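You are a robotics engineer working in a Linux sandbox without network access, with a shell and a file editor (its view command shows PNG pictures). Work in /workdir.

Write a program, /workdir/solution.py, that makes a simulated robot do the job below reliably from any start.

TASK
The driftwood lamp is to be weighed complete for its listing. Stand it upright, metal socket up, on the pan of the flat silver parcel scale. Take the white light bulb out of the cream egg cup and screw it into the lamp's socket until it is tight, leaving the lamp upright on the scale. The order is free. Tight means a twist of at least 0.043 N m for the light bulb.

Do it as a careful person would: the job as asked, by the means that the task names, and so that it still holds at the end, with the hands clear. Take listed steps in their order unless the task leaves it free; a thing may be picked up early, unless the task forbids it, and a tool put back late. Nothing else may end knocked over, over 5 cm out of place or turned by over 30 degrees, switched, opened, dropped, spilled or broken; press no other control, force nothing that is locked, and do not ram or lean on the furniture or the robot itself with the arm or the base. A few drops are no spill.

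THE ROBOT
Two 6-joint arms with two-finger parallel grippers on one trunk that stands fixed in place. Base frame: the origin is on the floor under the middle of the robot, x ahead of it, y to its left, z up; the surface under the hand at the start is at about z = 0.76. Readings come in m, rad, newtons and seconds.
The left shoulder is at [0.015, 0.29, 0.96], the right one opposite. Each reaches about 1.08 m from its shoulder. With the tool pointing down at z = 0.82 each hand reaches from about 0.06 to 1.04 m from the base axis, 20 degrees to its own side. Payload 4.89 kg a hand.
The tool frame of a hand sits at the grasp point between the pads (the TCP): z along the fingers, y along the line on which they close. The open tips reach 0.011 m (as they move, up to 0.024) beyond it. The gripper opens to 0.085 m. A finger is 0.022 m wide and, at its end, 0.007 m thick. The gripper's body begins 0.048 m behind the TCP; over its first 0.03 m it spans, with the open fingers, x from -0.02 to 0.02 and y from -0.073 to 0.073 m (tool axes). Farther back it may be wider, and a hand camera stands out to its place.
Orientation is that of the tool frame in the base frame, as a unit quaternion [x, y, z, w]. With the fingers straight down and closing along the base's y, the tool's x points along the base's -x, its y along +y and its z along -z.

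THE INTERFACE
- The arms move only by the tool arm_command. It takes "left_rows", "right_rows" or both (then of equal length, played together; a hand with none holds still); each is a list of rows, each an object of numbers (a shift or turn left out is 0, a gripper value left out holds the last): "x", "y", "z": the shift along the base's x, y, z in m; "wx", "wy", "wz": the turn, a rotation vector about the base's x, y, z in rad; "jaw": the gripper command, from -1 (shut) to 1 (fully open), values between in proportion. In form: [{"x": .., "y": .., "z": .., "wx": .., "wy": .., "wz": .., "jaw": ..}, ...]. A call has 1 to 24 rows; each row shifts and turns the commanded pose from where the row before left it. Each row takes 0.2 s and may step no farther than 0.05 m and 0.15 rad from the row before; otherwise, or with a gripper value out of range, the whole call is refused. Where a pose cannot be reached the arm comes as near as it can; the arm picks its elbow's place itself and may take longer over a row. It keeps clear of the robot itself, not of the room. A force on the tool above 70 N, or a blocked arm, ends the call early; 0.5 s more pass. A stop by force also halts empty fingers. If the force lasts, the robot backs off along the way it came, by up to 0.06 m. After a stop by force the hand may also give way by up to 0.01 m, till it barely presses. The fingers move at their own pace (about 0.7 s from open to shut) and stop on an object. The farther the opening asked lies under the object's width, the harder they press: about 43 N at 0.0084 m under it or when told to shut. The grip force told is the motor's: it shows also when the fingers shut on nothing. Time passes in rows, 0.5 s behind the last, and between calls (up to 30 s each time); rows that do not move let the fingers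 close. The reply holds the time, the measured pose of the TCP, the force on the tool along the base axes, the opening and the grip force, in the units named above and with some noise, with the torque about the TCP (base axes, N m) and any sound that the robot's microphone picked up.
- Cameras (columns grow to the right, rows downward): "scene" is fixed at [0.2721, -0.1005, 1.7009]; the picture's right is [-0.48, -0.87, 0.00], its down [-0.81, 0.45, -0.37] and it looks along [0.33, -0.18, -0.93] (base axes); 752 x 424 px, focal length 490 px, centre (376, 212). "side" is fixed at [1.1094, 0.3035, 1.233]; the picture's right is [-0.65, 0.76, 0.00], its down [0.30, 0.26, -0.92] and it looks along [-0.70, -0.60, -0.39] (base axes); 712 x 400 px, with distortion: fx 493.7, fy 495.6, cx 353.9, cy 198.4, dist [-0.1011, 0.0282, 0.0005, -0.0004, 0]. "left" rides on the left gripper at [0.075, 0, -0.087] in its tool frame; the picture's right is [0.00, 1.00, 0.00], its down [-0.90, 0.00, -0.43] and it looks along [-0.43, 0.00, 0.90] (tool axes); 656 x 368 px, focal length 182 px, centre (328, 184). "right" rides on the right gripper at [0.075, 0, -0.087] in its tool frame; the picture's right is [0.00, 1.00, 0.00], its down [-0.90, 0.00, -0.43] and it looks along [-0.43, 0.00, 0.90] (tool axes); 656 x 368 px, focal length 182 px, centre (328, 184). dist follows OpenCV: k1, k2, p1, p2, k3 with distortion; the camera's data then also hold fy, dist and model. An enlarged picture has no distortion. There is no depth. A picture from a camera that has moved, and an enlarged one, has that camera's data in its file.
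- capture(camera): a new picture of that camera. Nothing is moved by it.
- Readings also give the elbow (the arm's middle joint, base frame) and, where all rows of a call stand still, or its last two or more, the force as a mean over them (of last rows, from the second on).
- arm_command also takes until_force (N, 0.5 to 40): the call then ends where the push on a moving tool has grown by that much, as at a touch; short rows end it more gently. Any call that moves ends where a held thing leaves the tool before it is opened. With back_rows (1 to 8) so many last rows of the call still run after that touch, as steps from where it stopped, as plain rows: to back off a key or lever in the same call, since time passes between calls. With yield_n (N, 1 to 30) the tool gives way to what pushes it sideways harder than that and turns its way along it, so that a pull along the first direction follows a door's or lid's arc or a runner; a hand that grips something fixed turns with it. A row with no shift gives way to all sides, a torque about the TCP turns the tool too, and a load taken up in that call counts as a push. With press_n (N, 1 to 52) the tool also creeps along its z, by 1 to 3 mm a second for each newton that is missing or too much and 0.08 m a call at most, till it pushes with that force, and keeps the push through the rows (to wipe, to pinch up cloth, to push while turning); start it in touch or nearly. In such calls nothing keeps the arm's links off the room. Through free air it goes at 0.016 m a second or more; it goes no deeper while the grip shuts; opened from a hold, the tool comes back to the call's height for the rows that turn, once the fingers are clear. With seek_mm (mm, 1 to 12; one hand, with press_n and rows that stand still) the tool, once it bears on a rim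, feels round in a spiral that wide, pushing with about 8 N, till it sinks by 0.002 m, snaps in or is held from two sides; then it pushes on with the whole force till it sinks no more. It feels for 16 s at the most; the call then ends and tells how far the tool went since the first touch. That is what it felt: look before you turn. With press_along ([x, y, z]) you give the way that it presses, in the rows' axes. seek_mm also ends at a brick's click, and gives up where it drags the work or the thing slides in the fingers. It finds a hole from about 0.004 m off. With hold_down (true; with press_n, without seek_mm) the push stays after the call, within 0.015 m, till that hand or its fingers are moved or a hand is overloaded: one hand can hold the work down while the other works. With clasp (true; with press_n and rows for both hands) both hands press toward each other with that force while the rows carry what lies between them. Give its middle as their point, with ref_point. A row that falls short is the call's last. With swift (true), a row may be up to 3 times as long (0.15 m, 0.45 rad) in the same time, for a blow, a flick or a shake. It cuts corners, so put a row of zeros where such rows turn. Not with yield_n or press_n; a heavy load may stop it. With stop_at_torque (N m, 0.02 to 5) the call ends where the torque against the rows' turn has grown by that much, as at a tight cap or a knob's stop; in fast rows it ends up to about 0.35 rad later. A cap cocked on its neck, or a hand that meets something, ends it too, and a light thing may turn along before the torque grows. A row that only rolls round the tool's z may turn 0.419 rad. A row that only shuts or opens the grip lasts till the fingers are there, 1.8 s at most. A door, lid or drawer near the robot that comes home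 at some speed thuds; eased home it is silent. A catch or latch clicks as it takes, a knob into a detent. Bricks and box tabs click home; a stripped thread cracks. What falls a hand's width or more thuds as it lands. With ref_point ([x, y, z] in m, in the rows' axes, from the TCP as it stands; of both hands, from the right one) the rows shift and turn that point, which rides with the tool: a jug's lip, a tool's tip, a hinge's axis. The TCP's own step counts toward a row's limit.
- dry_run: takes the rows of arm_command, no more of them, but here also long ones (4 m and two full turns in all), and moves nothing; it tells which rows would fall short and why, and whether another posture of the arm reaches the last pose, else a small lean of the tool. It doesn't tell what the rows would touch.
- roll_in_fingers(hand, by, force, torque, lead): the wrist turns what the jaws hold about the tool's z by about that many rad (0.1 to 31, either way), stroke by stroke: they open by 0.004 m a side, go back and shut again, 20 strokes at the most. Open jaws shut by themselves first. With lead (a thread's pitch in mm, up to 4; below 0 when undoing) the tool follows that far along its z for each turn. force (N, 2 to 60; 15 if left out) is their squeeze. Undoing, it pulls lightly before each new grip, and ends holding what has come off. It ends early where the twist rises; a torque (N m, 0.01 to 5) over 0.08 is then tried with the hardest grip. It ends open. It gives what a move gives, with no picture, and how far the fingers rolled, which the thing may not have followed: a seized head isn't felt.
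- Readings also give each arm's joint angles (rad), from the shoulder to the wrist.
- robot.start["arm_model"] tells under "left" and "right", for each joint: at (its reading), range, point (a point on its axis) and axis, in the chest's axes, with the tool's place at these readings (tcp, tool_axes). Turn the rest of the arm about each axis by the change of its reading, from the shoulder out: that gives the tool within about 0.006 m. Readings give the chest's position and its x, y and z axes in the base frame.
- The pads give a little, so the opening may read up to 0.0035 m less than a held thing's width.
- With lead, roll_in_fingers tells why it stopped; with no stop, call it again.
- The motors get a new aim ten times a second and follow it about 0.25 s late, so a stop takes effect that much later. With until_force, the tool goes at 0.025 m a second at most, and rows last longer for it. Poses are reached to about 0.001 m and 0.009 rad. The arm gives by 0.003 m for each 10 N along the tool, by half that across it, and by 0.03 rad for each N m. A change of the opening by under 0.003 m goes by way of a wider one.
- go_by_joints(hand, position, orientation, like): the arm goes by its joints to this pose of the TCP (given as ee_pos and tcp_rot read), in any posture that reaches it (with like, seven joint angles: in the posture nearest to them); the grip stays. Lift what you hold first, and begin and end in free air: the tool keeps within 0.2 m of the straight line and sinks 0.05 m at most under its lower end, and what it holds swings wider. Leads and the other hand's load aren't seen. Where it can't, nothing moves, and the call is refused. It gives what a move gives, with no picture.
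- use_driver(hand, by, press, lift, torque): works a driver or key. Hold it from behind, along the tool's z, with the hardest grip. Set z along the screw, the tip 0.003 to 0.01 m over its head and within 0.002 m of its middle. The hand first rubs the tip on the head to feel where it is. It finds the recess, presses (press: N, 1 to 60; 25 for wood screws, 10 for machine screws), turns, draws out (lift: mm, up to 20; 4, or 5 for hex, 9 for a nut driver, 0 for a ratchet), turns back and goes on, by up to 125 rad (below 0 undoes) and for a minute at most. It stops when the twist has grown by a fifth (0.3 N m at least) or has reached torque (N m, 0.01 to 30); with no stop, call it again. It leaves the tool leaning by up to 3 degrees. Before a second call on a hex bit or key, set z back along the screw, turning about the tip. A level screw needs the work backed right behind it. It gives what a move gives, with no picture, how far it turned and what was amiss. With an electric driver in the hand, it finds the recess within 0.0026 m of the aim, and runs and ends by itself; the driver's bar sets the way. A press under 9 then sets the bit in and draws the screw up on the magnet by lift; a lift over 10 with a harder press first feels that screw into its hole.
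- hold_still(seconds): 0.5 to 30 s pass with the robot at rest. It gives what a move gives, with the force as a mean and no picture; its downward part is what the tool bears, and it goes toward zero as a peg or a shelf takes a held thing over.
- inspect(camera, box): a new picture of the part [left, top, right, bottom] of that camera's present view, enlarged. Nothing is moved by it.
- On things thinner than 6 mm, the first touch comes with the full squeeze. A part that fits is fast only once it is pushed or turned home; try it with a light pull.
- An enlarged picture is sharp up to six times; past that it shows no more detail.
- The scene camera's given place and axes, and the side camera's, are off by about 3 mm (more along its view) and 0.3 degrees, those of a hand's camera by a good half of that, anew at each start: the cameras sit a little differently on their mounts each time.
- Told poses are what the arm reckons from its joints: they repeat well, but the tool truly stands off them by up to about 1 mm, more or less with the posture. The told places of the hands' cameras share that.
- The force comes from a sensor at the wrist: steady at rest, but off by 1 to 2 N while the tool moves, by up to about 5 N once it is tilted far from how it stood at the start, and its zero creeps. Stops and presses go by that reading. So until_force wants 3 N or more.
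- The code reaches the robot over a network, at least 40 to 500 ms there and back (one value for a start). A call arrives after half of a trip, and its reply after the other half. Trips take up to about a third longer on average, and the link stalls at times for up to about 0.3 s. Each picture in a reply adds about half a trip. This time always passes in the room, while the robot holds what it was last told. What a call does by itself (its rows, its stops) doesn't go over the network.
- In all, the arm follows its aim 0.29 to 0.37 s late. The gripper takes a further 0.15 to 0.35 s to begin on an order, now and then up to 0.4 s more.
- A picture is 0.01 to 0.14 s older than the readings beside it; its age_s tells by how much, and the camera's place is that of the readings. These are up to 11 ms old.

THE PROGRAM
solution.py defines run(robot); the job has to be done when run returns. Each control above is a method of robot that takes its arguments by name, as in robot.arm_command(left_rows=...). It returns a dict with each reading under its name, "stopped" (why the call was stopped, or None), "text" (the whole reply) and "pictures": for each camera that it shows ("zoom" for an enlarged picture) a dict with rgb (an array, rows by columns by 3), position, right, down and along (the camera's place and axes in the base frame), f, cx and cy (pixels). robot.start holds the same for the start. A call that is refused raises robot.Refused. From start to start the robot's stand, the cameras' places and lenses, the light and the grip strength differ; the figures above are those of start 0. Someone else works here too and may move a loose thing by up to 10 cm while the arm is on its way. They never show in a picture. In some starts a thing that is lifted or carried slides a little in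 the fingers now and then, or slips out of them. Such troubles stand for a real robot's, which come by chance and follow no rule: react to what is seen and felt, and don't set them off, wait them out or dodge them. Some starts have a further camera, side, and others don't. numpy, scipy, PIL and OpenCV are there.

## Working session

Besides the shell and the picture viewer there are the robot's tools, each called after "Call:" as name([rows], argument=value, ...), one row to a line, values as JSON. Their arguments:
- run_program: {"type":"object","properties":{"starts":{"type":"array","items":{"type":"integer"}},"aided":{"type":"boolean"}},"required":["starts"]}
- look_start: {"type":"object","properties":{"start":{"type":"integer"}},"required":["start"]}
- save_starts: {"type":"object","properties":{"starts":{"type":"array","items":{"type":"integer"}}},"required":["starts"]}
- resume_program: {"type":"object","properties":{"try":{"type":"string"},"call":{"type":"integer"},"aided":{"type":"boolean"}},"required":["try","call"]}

Start 0 reads:
time_s: 0.0
left_ee_pos: [0.5506, 0.1066, 0.9852]
left_tcp_rot: [0.0, 1.0, 0.0, 0.0]
left_ft_force: [0.0, 0.0, 0.0]
left_torque: [0.0, 0.0, 0.0]
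left_width: 0.0851
left_finger_force: 0.1
left_joint angles: [0.337, 0.243, 0.0, 1.707, 1.951, 1.571, 0.337]
left_elbow: [0.1539, 0.3799, 1.372]
right_ee_pos: [0.6274, -0.4411, 1.008]
right_tcp_rot: [0.0, 1.0, 0.0, 0.0]
right_ft_force: [0.0, 0.0, 0.0]
right_torque: [0.0, 0.0, 0.0]
right_width: 0.0851
right_finger_force: 0.1
right_joint angles: [-0.276, 0.192, 0.0, 1.709, 1.901, 1.571, -0.276]
right_elbow: [0.1403, -0.435, 1.3771]
chest position: [0.0001, -0.0, 0.96]
chest axes: [[1.0, 0.0, 0.0], [0.0, 1.0, 0.0], [0.0, 0.0, 1.0]]
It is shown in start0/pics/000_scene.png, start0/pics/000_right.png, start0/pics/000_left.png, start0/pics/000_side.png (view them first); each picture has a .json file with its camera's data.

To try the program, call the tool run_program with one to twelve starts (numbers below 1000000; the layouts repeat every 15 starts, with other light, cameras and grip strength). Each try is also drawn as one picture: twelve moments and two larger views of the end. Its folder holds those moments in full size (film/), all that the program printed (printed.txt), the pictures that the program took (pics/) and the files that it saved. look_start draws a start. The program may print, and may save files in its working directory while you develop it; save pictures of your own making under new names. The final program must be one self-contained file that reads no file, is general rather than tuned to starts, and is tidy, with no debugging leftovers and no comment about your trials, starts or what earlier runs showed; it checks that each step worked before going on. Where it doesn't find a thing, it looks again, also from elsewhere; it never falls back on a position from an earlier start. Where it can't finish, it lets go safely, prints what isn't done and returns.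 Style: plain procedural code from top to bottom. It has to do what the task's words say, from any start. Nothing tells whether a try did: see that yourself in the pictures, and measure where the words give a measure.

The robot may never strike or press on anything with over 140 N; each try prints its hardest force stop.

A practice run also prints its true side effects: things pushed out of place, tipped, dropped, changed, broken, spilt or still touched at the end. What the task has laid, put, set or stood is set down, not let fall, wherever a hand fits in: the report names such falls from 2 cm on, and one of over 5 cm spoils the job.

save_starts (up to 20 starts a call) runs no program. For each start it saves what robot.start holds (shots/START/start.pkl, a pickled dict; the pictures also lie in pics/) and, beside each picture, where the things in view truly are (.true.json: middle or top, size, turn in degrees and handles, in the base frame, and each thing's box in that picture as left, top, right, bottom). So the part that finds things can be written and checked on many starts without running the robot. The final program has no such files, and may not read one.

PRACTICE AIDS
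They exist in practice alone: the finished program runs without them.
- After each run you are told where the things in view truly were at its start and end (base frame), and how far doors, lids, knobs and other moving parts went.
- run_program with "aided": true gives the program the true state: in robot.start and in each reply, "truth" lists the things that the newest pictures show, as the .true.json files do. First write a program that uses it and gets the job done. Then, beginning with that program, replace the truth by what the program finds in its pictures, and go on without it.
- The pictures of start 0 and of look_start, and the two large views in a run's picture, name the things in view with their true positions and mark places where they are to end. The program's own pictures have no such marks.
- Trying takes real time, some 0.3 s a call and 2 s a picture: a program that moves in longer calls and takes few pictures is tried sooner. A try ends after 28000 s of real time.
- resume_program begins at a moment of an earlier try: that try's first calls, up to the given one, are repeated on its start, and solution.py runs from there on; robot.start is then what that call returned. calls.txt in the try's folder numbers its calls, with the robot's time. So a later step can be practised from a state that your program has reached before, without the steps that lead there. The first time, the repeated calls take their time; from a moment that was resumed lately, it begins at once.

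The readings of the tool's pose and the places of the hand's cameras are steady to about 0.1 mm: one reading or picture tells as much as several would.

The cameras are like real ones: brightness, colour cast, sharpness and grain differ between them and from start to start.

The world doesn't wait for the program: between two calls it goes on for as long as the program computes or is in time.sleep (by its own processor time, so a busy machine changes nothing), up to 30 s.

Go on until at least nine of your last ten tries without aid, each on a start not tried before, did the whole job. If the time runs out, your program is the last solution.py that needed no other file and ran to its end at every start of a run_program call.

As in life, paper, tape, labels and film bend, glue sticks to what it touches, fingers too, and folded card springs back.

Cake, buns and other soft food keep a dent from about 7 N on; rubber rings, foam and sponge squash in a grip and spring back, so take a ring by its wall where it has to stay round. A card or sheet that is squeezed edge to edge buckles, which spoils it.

```bash
cd /workdir; ls -laR . | head -50; cat start0/pics/*.json; nproc; python3 -c "import cv2, scipy, numpy; print(cv2.__version__, scipy.__version__, numpy.__version__)"; python3 --version
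```

```text
.:
total 16
drwxr-xr-x  4 agent agent 4096 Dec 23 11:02 .
drwxr-xr-x 22 root  root  4096 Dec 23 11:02 ..
drwxr-xr-x  2 agent agent 4096 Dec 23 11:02 pics
drwxr-xr-x  3 agent agent 4096 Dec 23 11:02 start0

./pics:
total 8
drwxr-xr-x 2 agent agent 4096 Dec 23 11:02 .
drwxr-xr-x 4 agent agent 4096 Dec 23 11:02 ..

./start0:
total 12
drwxr-xr-x 3 agent agent 4096 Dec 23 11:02 .
drwxr-xr-x 4 agent agent 4096 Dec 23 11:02 ..
drwxr-xr-x 2 agent agent 4096 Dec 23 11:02 pics

./start0/pics:
total 1624
drwxr-xr-x 2 agent agent   4096 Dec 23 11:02 .
drwxr-xr-x 3 agent agent   4096 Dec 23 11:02 ..
-rw-r--r-- 1 agent agent    193 Jan  1  1970 000_left.json
-rw-r--r-- 1 agent agent 318122 Jan  1  1970 000_left.png
-rw-r--r-- 1 agent agent    197 Jan  1  1970 000_right.json
-rw-r--r-- 1 agent agent 328460 Jan  1  1970 000_right.png
-rw-r--r-- 1 agent agent    198 Jan  1  1970 000_scene.json
-rw-r--r-- 1 agent agent 515813 Jan  1  1970 000_scene.png
-rw-r--r-- 1 agent agent    275 Jan  1  1970 000_side.json
-rw-r--r-- 1 agent agent 470137 Jan  1  1970 000_side.png
{"position": [0.4753, 0.1065, 1.0725], "right": [0.0005, 1.0, -0.0009], "down": [0.9027, -0.0, 0.4305], "along": [0.4305, -0.001, -0.9027], "f": 181.9, "cx": 328.0, "cy": 184.0, "age_s": 0.045}{"position": [0.5524, -0.4415, 1.0963], "right": [0.0001, 1.0, -0.0004], "down": [0.9029, 0.0001, 0.4298], "along": [0.4298, -0.0005, -0.9029], "f": 181.9, "cx": 328.0, "cy": 184.0, "age_s": 0.046}{"position": [0.2721, -0.1005, 1.7009], "right": [-0.4844, -0.8748, 0.0], "down": [-0.811, 0.4491, -0.3749], "along": [0.328, -0.1816, -0.9271], "f": 490.2, "cx": 376.0, "cy": 212.0, "age_s": 0.029}{"position": [1.1094, 0.3035, 1.233], "right": [-0.6541, 0.7564, 0.0], "down": [0.2958, 0.2558, -0.9203], "along": [-0.6962, -0.602, -0.3911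], "f": 493.7, "cx": 353.9, "cy": 198.4, "fy": 495.6, "dist": [-0.1011, 0.0282, 0.0005, -0.0004, 0], "model": "radial", "age_s": 0.024}2
4.12.0 1.16.1 2.3.5
Python 3.13.15
```

View /workdir/start0/pics/000_scene.png

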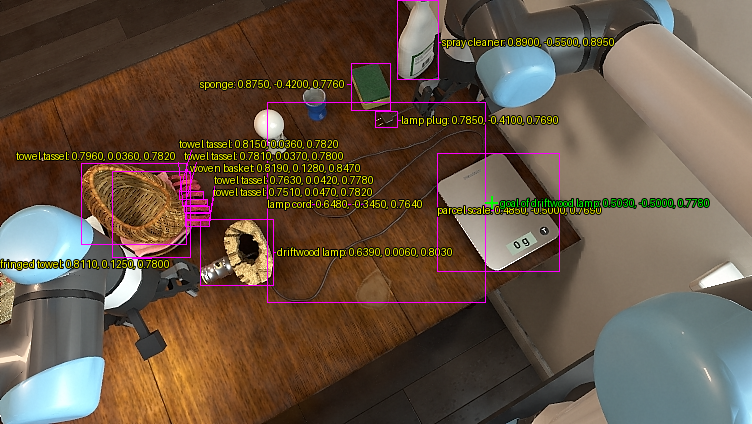

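View /workdir/start0/pics/000_right.png

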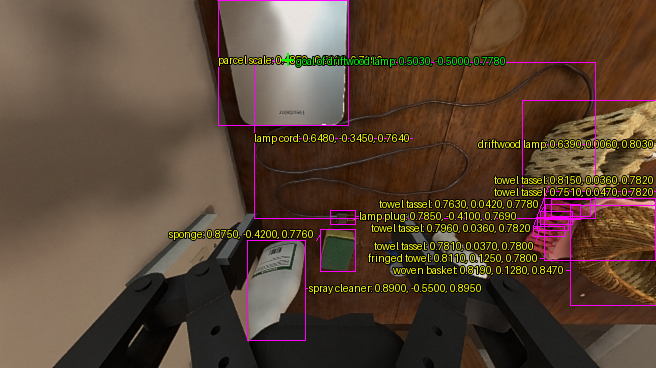

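View /workdir/start0/pics/000_left.png

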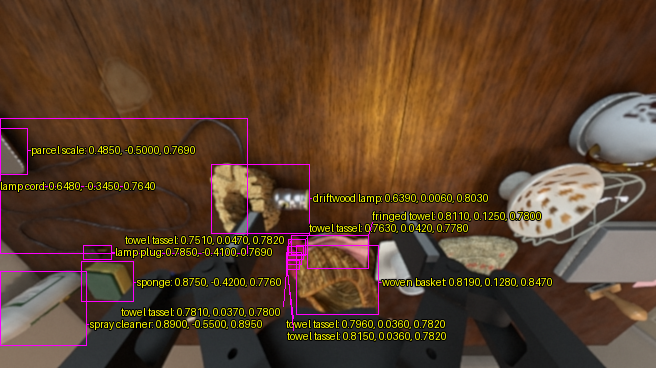

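View /workdir/start0/pics/000_side.png

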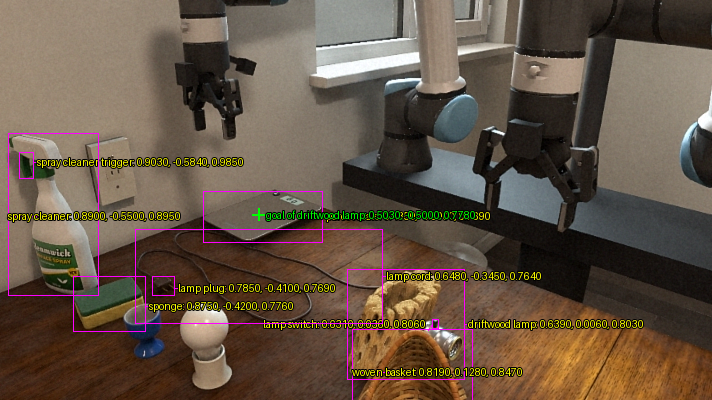

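Call:
save_starts(starts=[0,1,2,3,4,5,6,7,8,9,10,11,12,13,14,15,16,17,18,19])

```text
shots/0: start.pkl, pics/000_scene.true.json, pics/000_right.true.json, pics/000_left.true.json, pics/000_side.true.json
shots/1: start.pkl, pics/000_scene.true.json, pics/000_right.true.json, pics/000_left.true.json, pics/000_side.true.json
shots/2: start.pkl, pics/000_scene.true.json, pics/000_right.true.json, pics/000_left.true.json, pics/000_side.true.json
shots/3: start.pkl, pics/000_scene.true.json, pics/000_right.true.json, pics/000_left.true.json, pics/000_side.true.json
shots/4: start.pkl, pics/000_scene.true.json, pics/000_right.true.json, pics/000_left.true.json, pics/000_side.true.json
shots/5: start.pkl, pics/000_scene.true.json, pics/000_right.true.json, pics/000_left.true.json, pics/000_side.true.json
shots/6: start.pkl, pics/000_scene.true.json, pics/000_right.true.json, pics/000_left.true.json, pics/000_side.true.json
shots/7: start.pkl, pics/000_scene.true.json, pics/000_right.true.json, pics/000_left.true.json, pics/000_side.true.json
shots/8: start.pkl, pics/000_scene.true.json, pics/000_right.true.json, pics/000_left.true.json, pics/000_side.true.json
shots/9: start.pkl, pics/000_scene.true.json, pics/000_right.true.json, pics/000_left.true.json, pics/000_side.true.json
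shots/10: start.pkl, pics/000_scene.true.json, pics/000_right.true.json, pics/000_left.true.json, pics/000_side.true.json
shots/11: start.pkl, pics/000_scene.true.json, pics/000_right.true.json, pics/000_left.true.json, pics/000_side.true.json
shots/12: start.pkl, pics/000_scene.true.json, pics/000_right.true.json, pics/000_left.true.json, pics/000_side.true.json
shots/13: start.pkl, pics/000_scene.true.json, pics/000_right.true.json, pics/000_left.true.json, pics/000_side.true.json
shots/14: start.pkl, pics/000_scene.true.json, pics/000_right.true.json, pics/000_left.true.json, pics/000_side.true.json
shots/15: start.pkl, pics/000_scene.true.json, pics/000_right.true.json, pics/000_left.true.json, pics/000_side.true.json
shots/16: start.pkl, pics/000_scene.true.json, pics/000_right.true.json, pics/000_left.true.json, pics/000_side.true.json
shots/17: start.pkl, pics/000_scene.true.json, pics/000_right.true.json, pics/000_left.true.json, pics/000_side.true.json
shots/18: start.pkl, pics/000_scene.true.json, pics/000_right.true.json, pics/000_left.true.json, pics/000_side.true.json
shots/19: start.pkl, pics/000_scene.true.json, pics/000_right.true.json, pics/000_left.true.json, pics/000_side.true.json
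```

```bash
cd /workdir; ls shots/0 shots/0/pics; cat shots/0/pics/000_scene.true.json; echo; cat shots/0/pics/000_side.true.json; python3 -c "
import pickle
s=pickle.load(open('shots/0/start.pkl','rb'))
for k,v in s.items():
    if k=='pictures':
        for c,p in v.items(): print(c,{a:(b if a!='rgb' else b.shape) for a,b in p.items()})
    else: print(k,repr(v))
"
```

```text
shots/0:
pics
start.pkl

shots/0/pics:
000_left.json
000_left.png
000_left.true.json
000_right.json
000_right.png
000_right.true.json
000_scene.json
000_scene.png
000_scene.true.json
000_side.json
000_side.png
000_side.true.json
{"time_s": 0.0, "things": [{"name": "driftwood lamp", "centre": [0.639, 0.006, 0.803], "size": [0.171, 0.086, 0.129], "yaw": 178.0, "tilt": 90, "foot_top_z": [0.76, 0.846], "box": [200, 219, 273, 285]}, {"name": "parcel scale pan", "top": [0.503, -0.5, 0.778], "size": [0.146, 0.14], "yaw": -90.0}, {"name": "lamp switch", "centre": [0.631, 0.036, 0.806], "handles": [[0.631, 0.036, 0.831], [0.631, 0.036, 0.781]], "moves": "slides", "axis": [0.0, 0.0, -1.0], "now": 0.0, "shut_open": [0.0, 0.007]}, {"name": "lamp cord", "centre": [0.648, -0.345, 0.764], "corners": [[0.78, -0.516, 0.764], [0.582, -0.032, 0.785], [0.518, -0.056, 0.768], [0.632, -0.569, 0.763]], "top_z": 0.786, "box": [267, 102, 485, 302]}, {"name": "parcel scale", "centre": [0.485, -0.5, 0.769], "size": [0.17, 0.22, 0.018], "yaw": -90.0, "tilt": 0, "foot_top_z": [0.76, 0.778], "box": [437, 153, 559, 271]}, {"name": "lamp plug", "centre": [0.785, -0.41, 0.769], "size": [0.028, 0.019, 0.052], "yaw": 0.0, "tilt": 90, "foot_top_z": [0.76, 0.779], "box": [375, 111, 397, 127]}, {"name": "towel tassel", "centre": [0.751, 0.047, 0.782], "corners": [[0.758, 0.062, 0.801], [0.758, 0.062, 0.801], [0.751, 0.03, 0.763], [0.751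, 0.03, 0.763]], "top_z": 0.801, "box": [185, 219, 209, 226]}, {"name": "towel tassel", "centre": [0.763, 0.042, 0.778], "corners": [[0.77, 0.059, 0.793], [0.77, 0.059, 0.793], [0.763, 0.023, 0.763], [0.763, 0.023, 0.763]], "top_z": 0.793, "box": [185, 213, 210, 220]}, {"name": "spray cleaner trigger", "centre": [0.903, -0.584, 0.985], "handles": [[0.905, -0.591, 0.98]], "moves": "turns", "axis": [0.94, 0.34, 0.0], "pivot": [0.901, -0.581, 1.008], "now": -0.0, "shut_open": [0.0, 20.0]}, {"name": "woven basket", "centre": [0.819, 0.128, 0.847], "size": [0.16, 0.198, 0.116], "yaw": -90.0, "tilt": 3, "foot_top_z": [0.782, 0.912], "box": [81, 163, 186, 244]}, {"name": "towel tassel", "centre": [0.781, 0.037, 0.78], "corners": [[0.785, 0.059, 0.789], [0.785, 0.059, 0.789], [0.779, 0.02, 0.764], [0.779, 0.02, 0.764]], "top_z": 0.789, "box": [184, 206, 209, 212]}, {"name": "spray cleaner", "centre": [0.89, -0.55, 0.895], "size": [0.111, 0.058, 0.27], "yaw": 110.0, "tilt": 0, "foot_top_z": [0.76, 1.03], "box": [397, 0, 438, 79]}, {"name": "towel tassel", "centre": [0.796, 0.036, 0.782], "corners": [[0.801, 0.059, 0.788], [0.801, 0.059, 0.788], [0.792, 0.017, 0.768], [0.792, 0.017, 0.768]], "top_z": 0.788, "box": [182, 199, 207, 205]}, {"name": "fringed towel", "centre": [0.811, 0.125, 0.78], "corners": [[0.885, 0.063, 0.787], [0.883, 0.186, 0.783], [0.735, 0.186, 0.789], [0.741, 0.064, 0.79]], "top_z": 0.805, "own_corners": [[0.87, 0.186, 0.783], [0.872, 0.063, 0.776], [0.879, 0.064, 0.797], [0.875, 0.186, 0.793]], "lies_open": 0.26, "box": [112, 171, 190, 257]}, {"name": "sponge", "centre": [0.875, -0.42, 0.776], "corners": [[0.924, -0.398, 0.763], [0.836, -0.383, 0.763], [0.826, -0.442, 0.777], [0.914, -0.457, 0.789]], "top_z": 0.792, "box": [351, 63, 390, 110]}, {"name": "towel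 tassel", "centre": [0.815, 0.036, 0.782], "corners": [[0.817, 0.059, 0.787], [0.817, 0.059, 0.787], [0.813, 0.017, 0.77], [0.813, 0.017, 0.77]], "top_z": 0.787, "box": [179, 191, 203, 199]}]}
{"time_s": 0.0, "things": [{"name": "driftwood lamp", "centre": [0.639, 0.006, 0.803], "size": [0.171, 0.086, 0.129], "yaw": 178.0, "tilt": 90, "foot_top_z": [0.76, 0.846], "box": [347, 269, 464, 379]}, {"name": "parcel scale pan", "top": [0.503, -0.5, 0.778], "size": [0.146, 0.14], "yaw": -90.0}, {"name": "lamp switch", "centre": [0.631, 0.036, 0.806], "handles": [[0.631, 0.036, 0.831], [0.631, 0.036, 0.781]], "moves": "slides", "axis": [0.0, 0.0, -1.0], "now": 0.0, "shut_open": [0.0, 0.007], "box": [432, 319, 438, 328]}, {"name": "lamp cord", "centre": [0.648, -0.345, 0.764], "corners": [[0.78, -0.516, 0.764], [0.582, -0.032, 0.785], [0.518, -0.056, 0.768], [0.632, -0.569, 0.763]], "top_z": 0.786, "box": [135, 229, 382, 323]}, {"name": "parcel scale", "centre": [0.485, -0.5, 0.769], "size": [0.17, 0.22, 0.018], "yaw": -90.0, "tilt": 0, "foot_top_z": [0.76, 0.778], "box": [203, 191, 322, 242]}, {"name": "lamp plug", "centre": [0.785, -0.41, 0.769], "size": [0.028, 0.019, 0.052], "yaw": 0.0, "tilt": 90, "foot_top_z": [0.76, 0.779], "box": [152, 276, 174, 295]}, {"name": "towel tassel", "centre": [0.751, 0.047, 0.782], "corners": [[0.758, 0.062, 0.801], [0.758, 0.062, 0.801], [0.751, 0.03, 0.763], [0.751, 0.03, 0.763]], "top_z": 0.801}, {"name": "towel tassel", "centre": [0.763, 0.042, 0.778], "corners": [[0.77, 0.059, 0.793], [0.77, 0.059, 0.793], [0.763, 0.023, 0.763], [0.763, 0.023, 0.763]], "top_z": 0.793}, {"name": "spray cleaner trigger", "centre": [0.903, -0.584, 0.985], "handles": [[0.905, -0.591, 0.98]], "moves": "turns", "axis": [0.94, 0.34, 0.0], "pivot": [0.901, -0.581,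 1.008], "now": -0.0, "shut_open": [0.0, 20.0], "box": [19, 152, 33, 178]}, {"name": "woven basket", "centre": [0.819, 0.128, 0.847], "size": [0.16, 0.198, 0.116], "yaw": -90.0, "tilt": 3, "foot_top_z": [0.782, 0.912], "box": [352, 329, 472, 411]}, {"name": "towel tassel", "centre": [0.781, 0.037, 0.78], "corners": [[0.785, 0.059, 0.789], [0.785, 0.059, 0.789], [0.779, 0.02, 0.764], [0.779, 0.02, 0.764]], "top_z": 0.789}, {"name": "spray cleaner", "centre": [0.89, -0.55, 0.895], "size": [0.111, 0.058, 0.27], "yaw": 110.0, "tilt": 0, "foot_top_z": [0.76, 1.03], "box": [8, 133, 98, 295]}, {"name": "towel tassel", "centre": [0.796, 0.036, 0.782], "corners": [[0.801, 0.059, 0.788], [0.801, 0.059, 0.788], [0.792, 0.017, 0.768], [0.792, 0.017, 0.768]], "top_z": 0.788}, {"name": "fringed towel", "centre": [0.811, 0.125, 0.78], "corners": [[0.885, 0.063, 0.787], [0.883, 0.186, 0.783], [0.735, 0.186, 0.789], [0.741, 0.064, 0.79]], "top_z": 0.805, "own_corners": [[0.87, 0.186, 0.783], [0.872, 0.063, 0.776], [0.879, 0.064, 0.797], [0.875, 0.186, 0.793]], "lies_open": 0.26}, {"name": "sponge", "centre": [0.875, -0.42, 0.776], "corners": [[0.924, -0.398, 0.763], [0.836, -0.383, 0.763], [0.826, -0.442, 0.777], [0.914, -0.457, 0.789]], "top_z": 0.792, "box": [73, 276, 145, 331]}, {"name": "towel tassel", "centre": [0.815, 0.036, 0.782], "corners": [[0.817, 0.059, 0.787], [0.817, 0.059, 0.787], [0.813, 0.017, 0.77], [0.813, 0.017, 0.77]], "top_z": 0.787}]}stopped None
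text 'time_s: 0.0\nleft_ee_pos: [0.5506, 0.1066, 0.9852]\nleft_tcp_rot: [0.0, 1.0, 0.0, 0.0]\nleft_ft_force: [0.0, 0.0, 0.0]\nleft_torque: [0.0, 0.0, 0.0]\nleft_width: 0.0851\nleft_finger_force: 0.1\nleft_joint angles: [0.337, 0.243, 0.0, 1.707, 1.951, 1.571, 0.337]\nleft_elbow: [0.1539, 0.3799, 1.372]\nright_ee_pos: [0.6274, -0.4411, 1.008]\nright_tcp_rot: [0.0, 1.0, 0.0, 0.0]\nright_ft_force: [0.0, 0.0, 0.0]\nright_torque: [0.0, 0.0, 0.0]\nright_width: 0.0851\nright_finger_force: 0.1\nright_joint angles: [-0.276, 0.192, 0.0, 1.709, 1.901, 1.571, -0.276]\nright_elbow: [0.1403, -0.435, 1.3771]\nchest position: [0.0001, -0.0, 0.96]\nchest axes: [[1.0, 0.0, 0.0], [0.0, 1.0, 0.0], [0.0, 0.0, 1.0]]'
time_s 0.0
left_ee_pos [0.5506, 0.1066, 0.9852]
left_tcp_rot [0.0, 1.0, 0.0, 0.0]
left_ft_force [0.0, 0.0, 0.0]
left_torque [0.0, 0.0, 0.0]
left_width 0.0851
left_finger_force 0.1
left_joint angles [0.337, 0.243, 0.0, 1.707, 1.951, 1.571, 0.337]
left_elbow [0.1539, 0.3799, 1.372]
right_ee_pos [0.6274, -0.4411, 1.008]
right_tcp_rot [0.0, 1.0, 0.0, 0.0]
right_ft_force [0.0, 0.0, 0.0]
right_torque [0.0, 0.0, 0.0]
right_width 0.0851
right_finger_force 0.1
right_joint angles [-0.276, 0.192, 0.0, 1.709, 1.901, 1.571, -0.276]
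right_elbow [0.1403, -0.435, 1.3771]
chest position [0.0001, -0.0, 0.96]
chest axes [[1.0, 0.0, 0.0], [0.0, 1.0, 0.0], [0.0, 0.0, 1.0]]
scene {'position': array([ 0.2721, -0.1005,  1.7009]), 'right': array([-0.4844, -0.8748,  0.    ]), 'down': array([-0.811 ,  0.4491, -0.3749]), 'along': array([ 0.328 , -0.1816, -0.9271]), 'f': 490.2, 'cx': 376.0, 'cy': 212.0, 'age_s': 0.029, 'rgb': (424, 752, 3)}
right {'position': array([ 0.5524, -0.4415,  1.0963]), 'right': array([ 1.e-04,  1.e+00, -4.e-04]), 'down': array([9.029e-01, 1.000e-04, 4.298e-01]), 'along': array([ 4.298e-01, -5.000e-04, -9.029e-01]), 'f': 181.9, 'cx': 328.0, 'cy': 184.0, 'age_s': 0.046, 'rgb': (368, 656, 3)}
left {'position': array([0.4753, 0.1065, 1.0725]), 'right': array([ 5.e-04,  1.e+00, -9.e-04]), 'down': array([ 0.9027, -0.    ,  0.4305]), 'along': array([ 0.4305, -0.001 , -0.9027]), 'f': 181.9, 'cx': 328.0, 'cy': 184.0, 'age_s': 0.045, 'rgb': (368, 656, 3)}
side {'position': array([1.1094, 0.3035, 1.233 ]), 'right': array([-0.6541,  0.7564,  0.    ]), 'down': array([ 0.2958,  0.2558, -0.9203]), 'along': array([-0.6962, -0.602 , -0.3911]), 'f': 493.7, 'cx': 353.9, 'cy': 198.4, 'fy': 495.6, 'dist': array([-0.1011,  0.0282,  0.0005, -0.0004,  0.    ]), 'model': 'radial', 'age_s': 0.024, 'rgb': (400, 712, 3)}
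arm_model {'left': {'at': [0.33632, 0.24312, 0.0, 1.7078, 1.9518, 1.57045, 0.33615], 'range': [[-2.96706, 2.96706], [-1.65806, 1.95477], [0.0, 0.0], [0.03491, 2.86234], [-1.15192, 4.76475], [-2.96706, 2.96706], [-3.05433, 3.05433]], 'point': [[0.06, 0.42, 0.0], [0.0145, 0.2897, 0.0], [0.0145, 0.2897, 0.0], [0.1543, 0.3796, 0.4125], [0.4979, 0.2595, 0.2671], [0.456, 0.1396, 0.2671], [0.5505, 0.1066, 0.1671]], 'axis': [[0.0, 0.0, -1.0], [0.33, 0.944, 0.0], [0.0, 0.0, 0.0], [0.33, 0.944, 0.0], [-0.33, -0.944, 0.0], [0.944, -0.33, 0.0009], [-0.0007, 0.0006, 1.0]], 'slides': [False, False, False, False, False, False, False], 'tcp': [0.5506, 0.1065, 0.0251], 'tool_axes': [[-1.0, 0.0002, -0.0007], [0.0002, 1.0, -0.0006], [0.0007, -0.0006, -1.0]]}, 'right': {'at': [-0.27541, 0.19146, 0.0, 1.70955, 1.90101, 1.5708, -0.27559], 'range': [[-2.96706, 2.96706], [-1.65806, 1.95477], [0.0, 0.0], [0.03491, 2.86234], [-1.15192, 4.76475], [-2.96706, 2.96706], [-3.05433, 3.05433]], 'point': [[0.06, -0.42, 0.0], [0.0975, -0.2872, 0.0], [0.0975, -0.2872, 0.0], [0.1397, -0.4353, 0.4172], [0.4966, -0.5361, 0.2902], [0.5311, -0.4139, 0.2902], [0.6273, -0.4411, 0.1902]], 'axis': [[0.0, 0.0, 1.0], [0.272, 0.9623, 0.0], [0.0, 0.0, 0.0], [0.272, 0.9623, 0.0], [-0.272, -0.9623, 0.0], [-0.9623, 0.272, -0.0002], [0.0002, 0.0, -1.0]], 'slides': [False, False, False, False, False, False, False], 'tcp': [0.6274, -0.4411, 0.0481], 'tool_axes': [[-1.0, -0.0002, -0.0002], [-0.0002, 1.0, 0.0], [0.0002, 0.0, -1.0]]}}
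```

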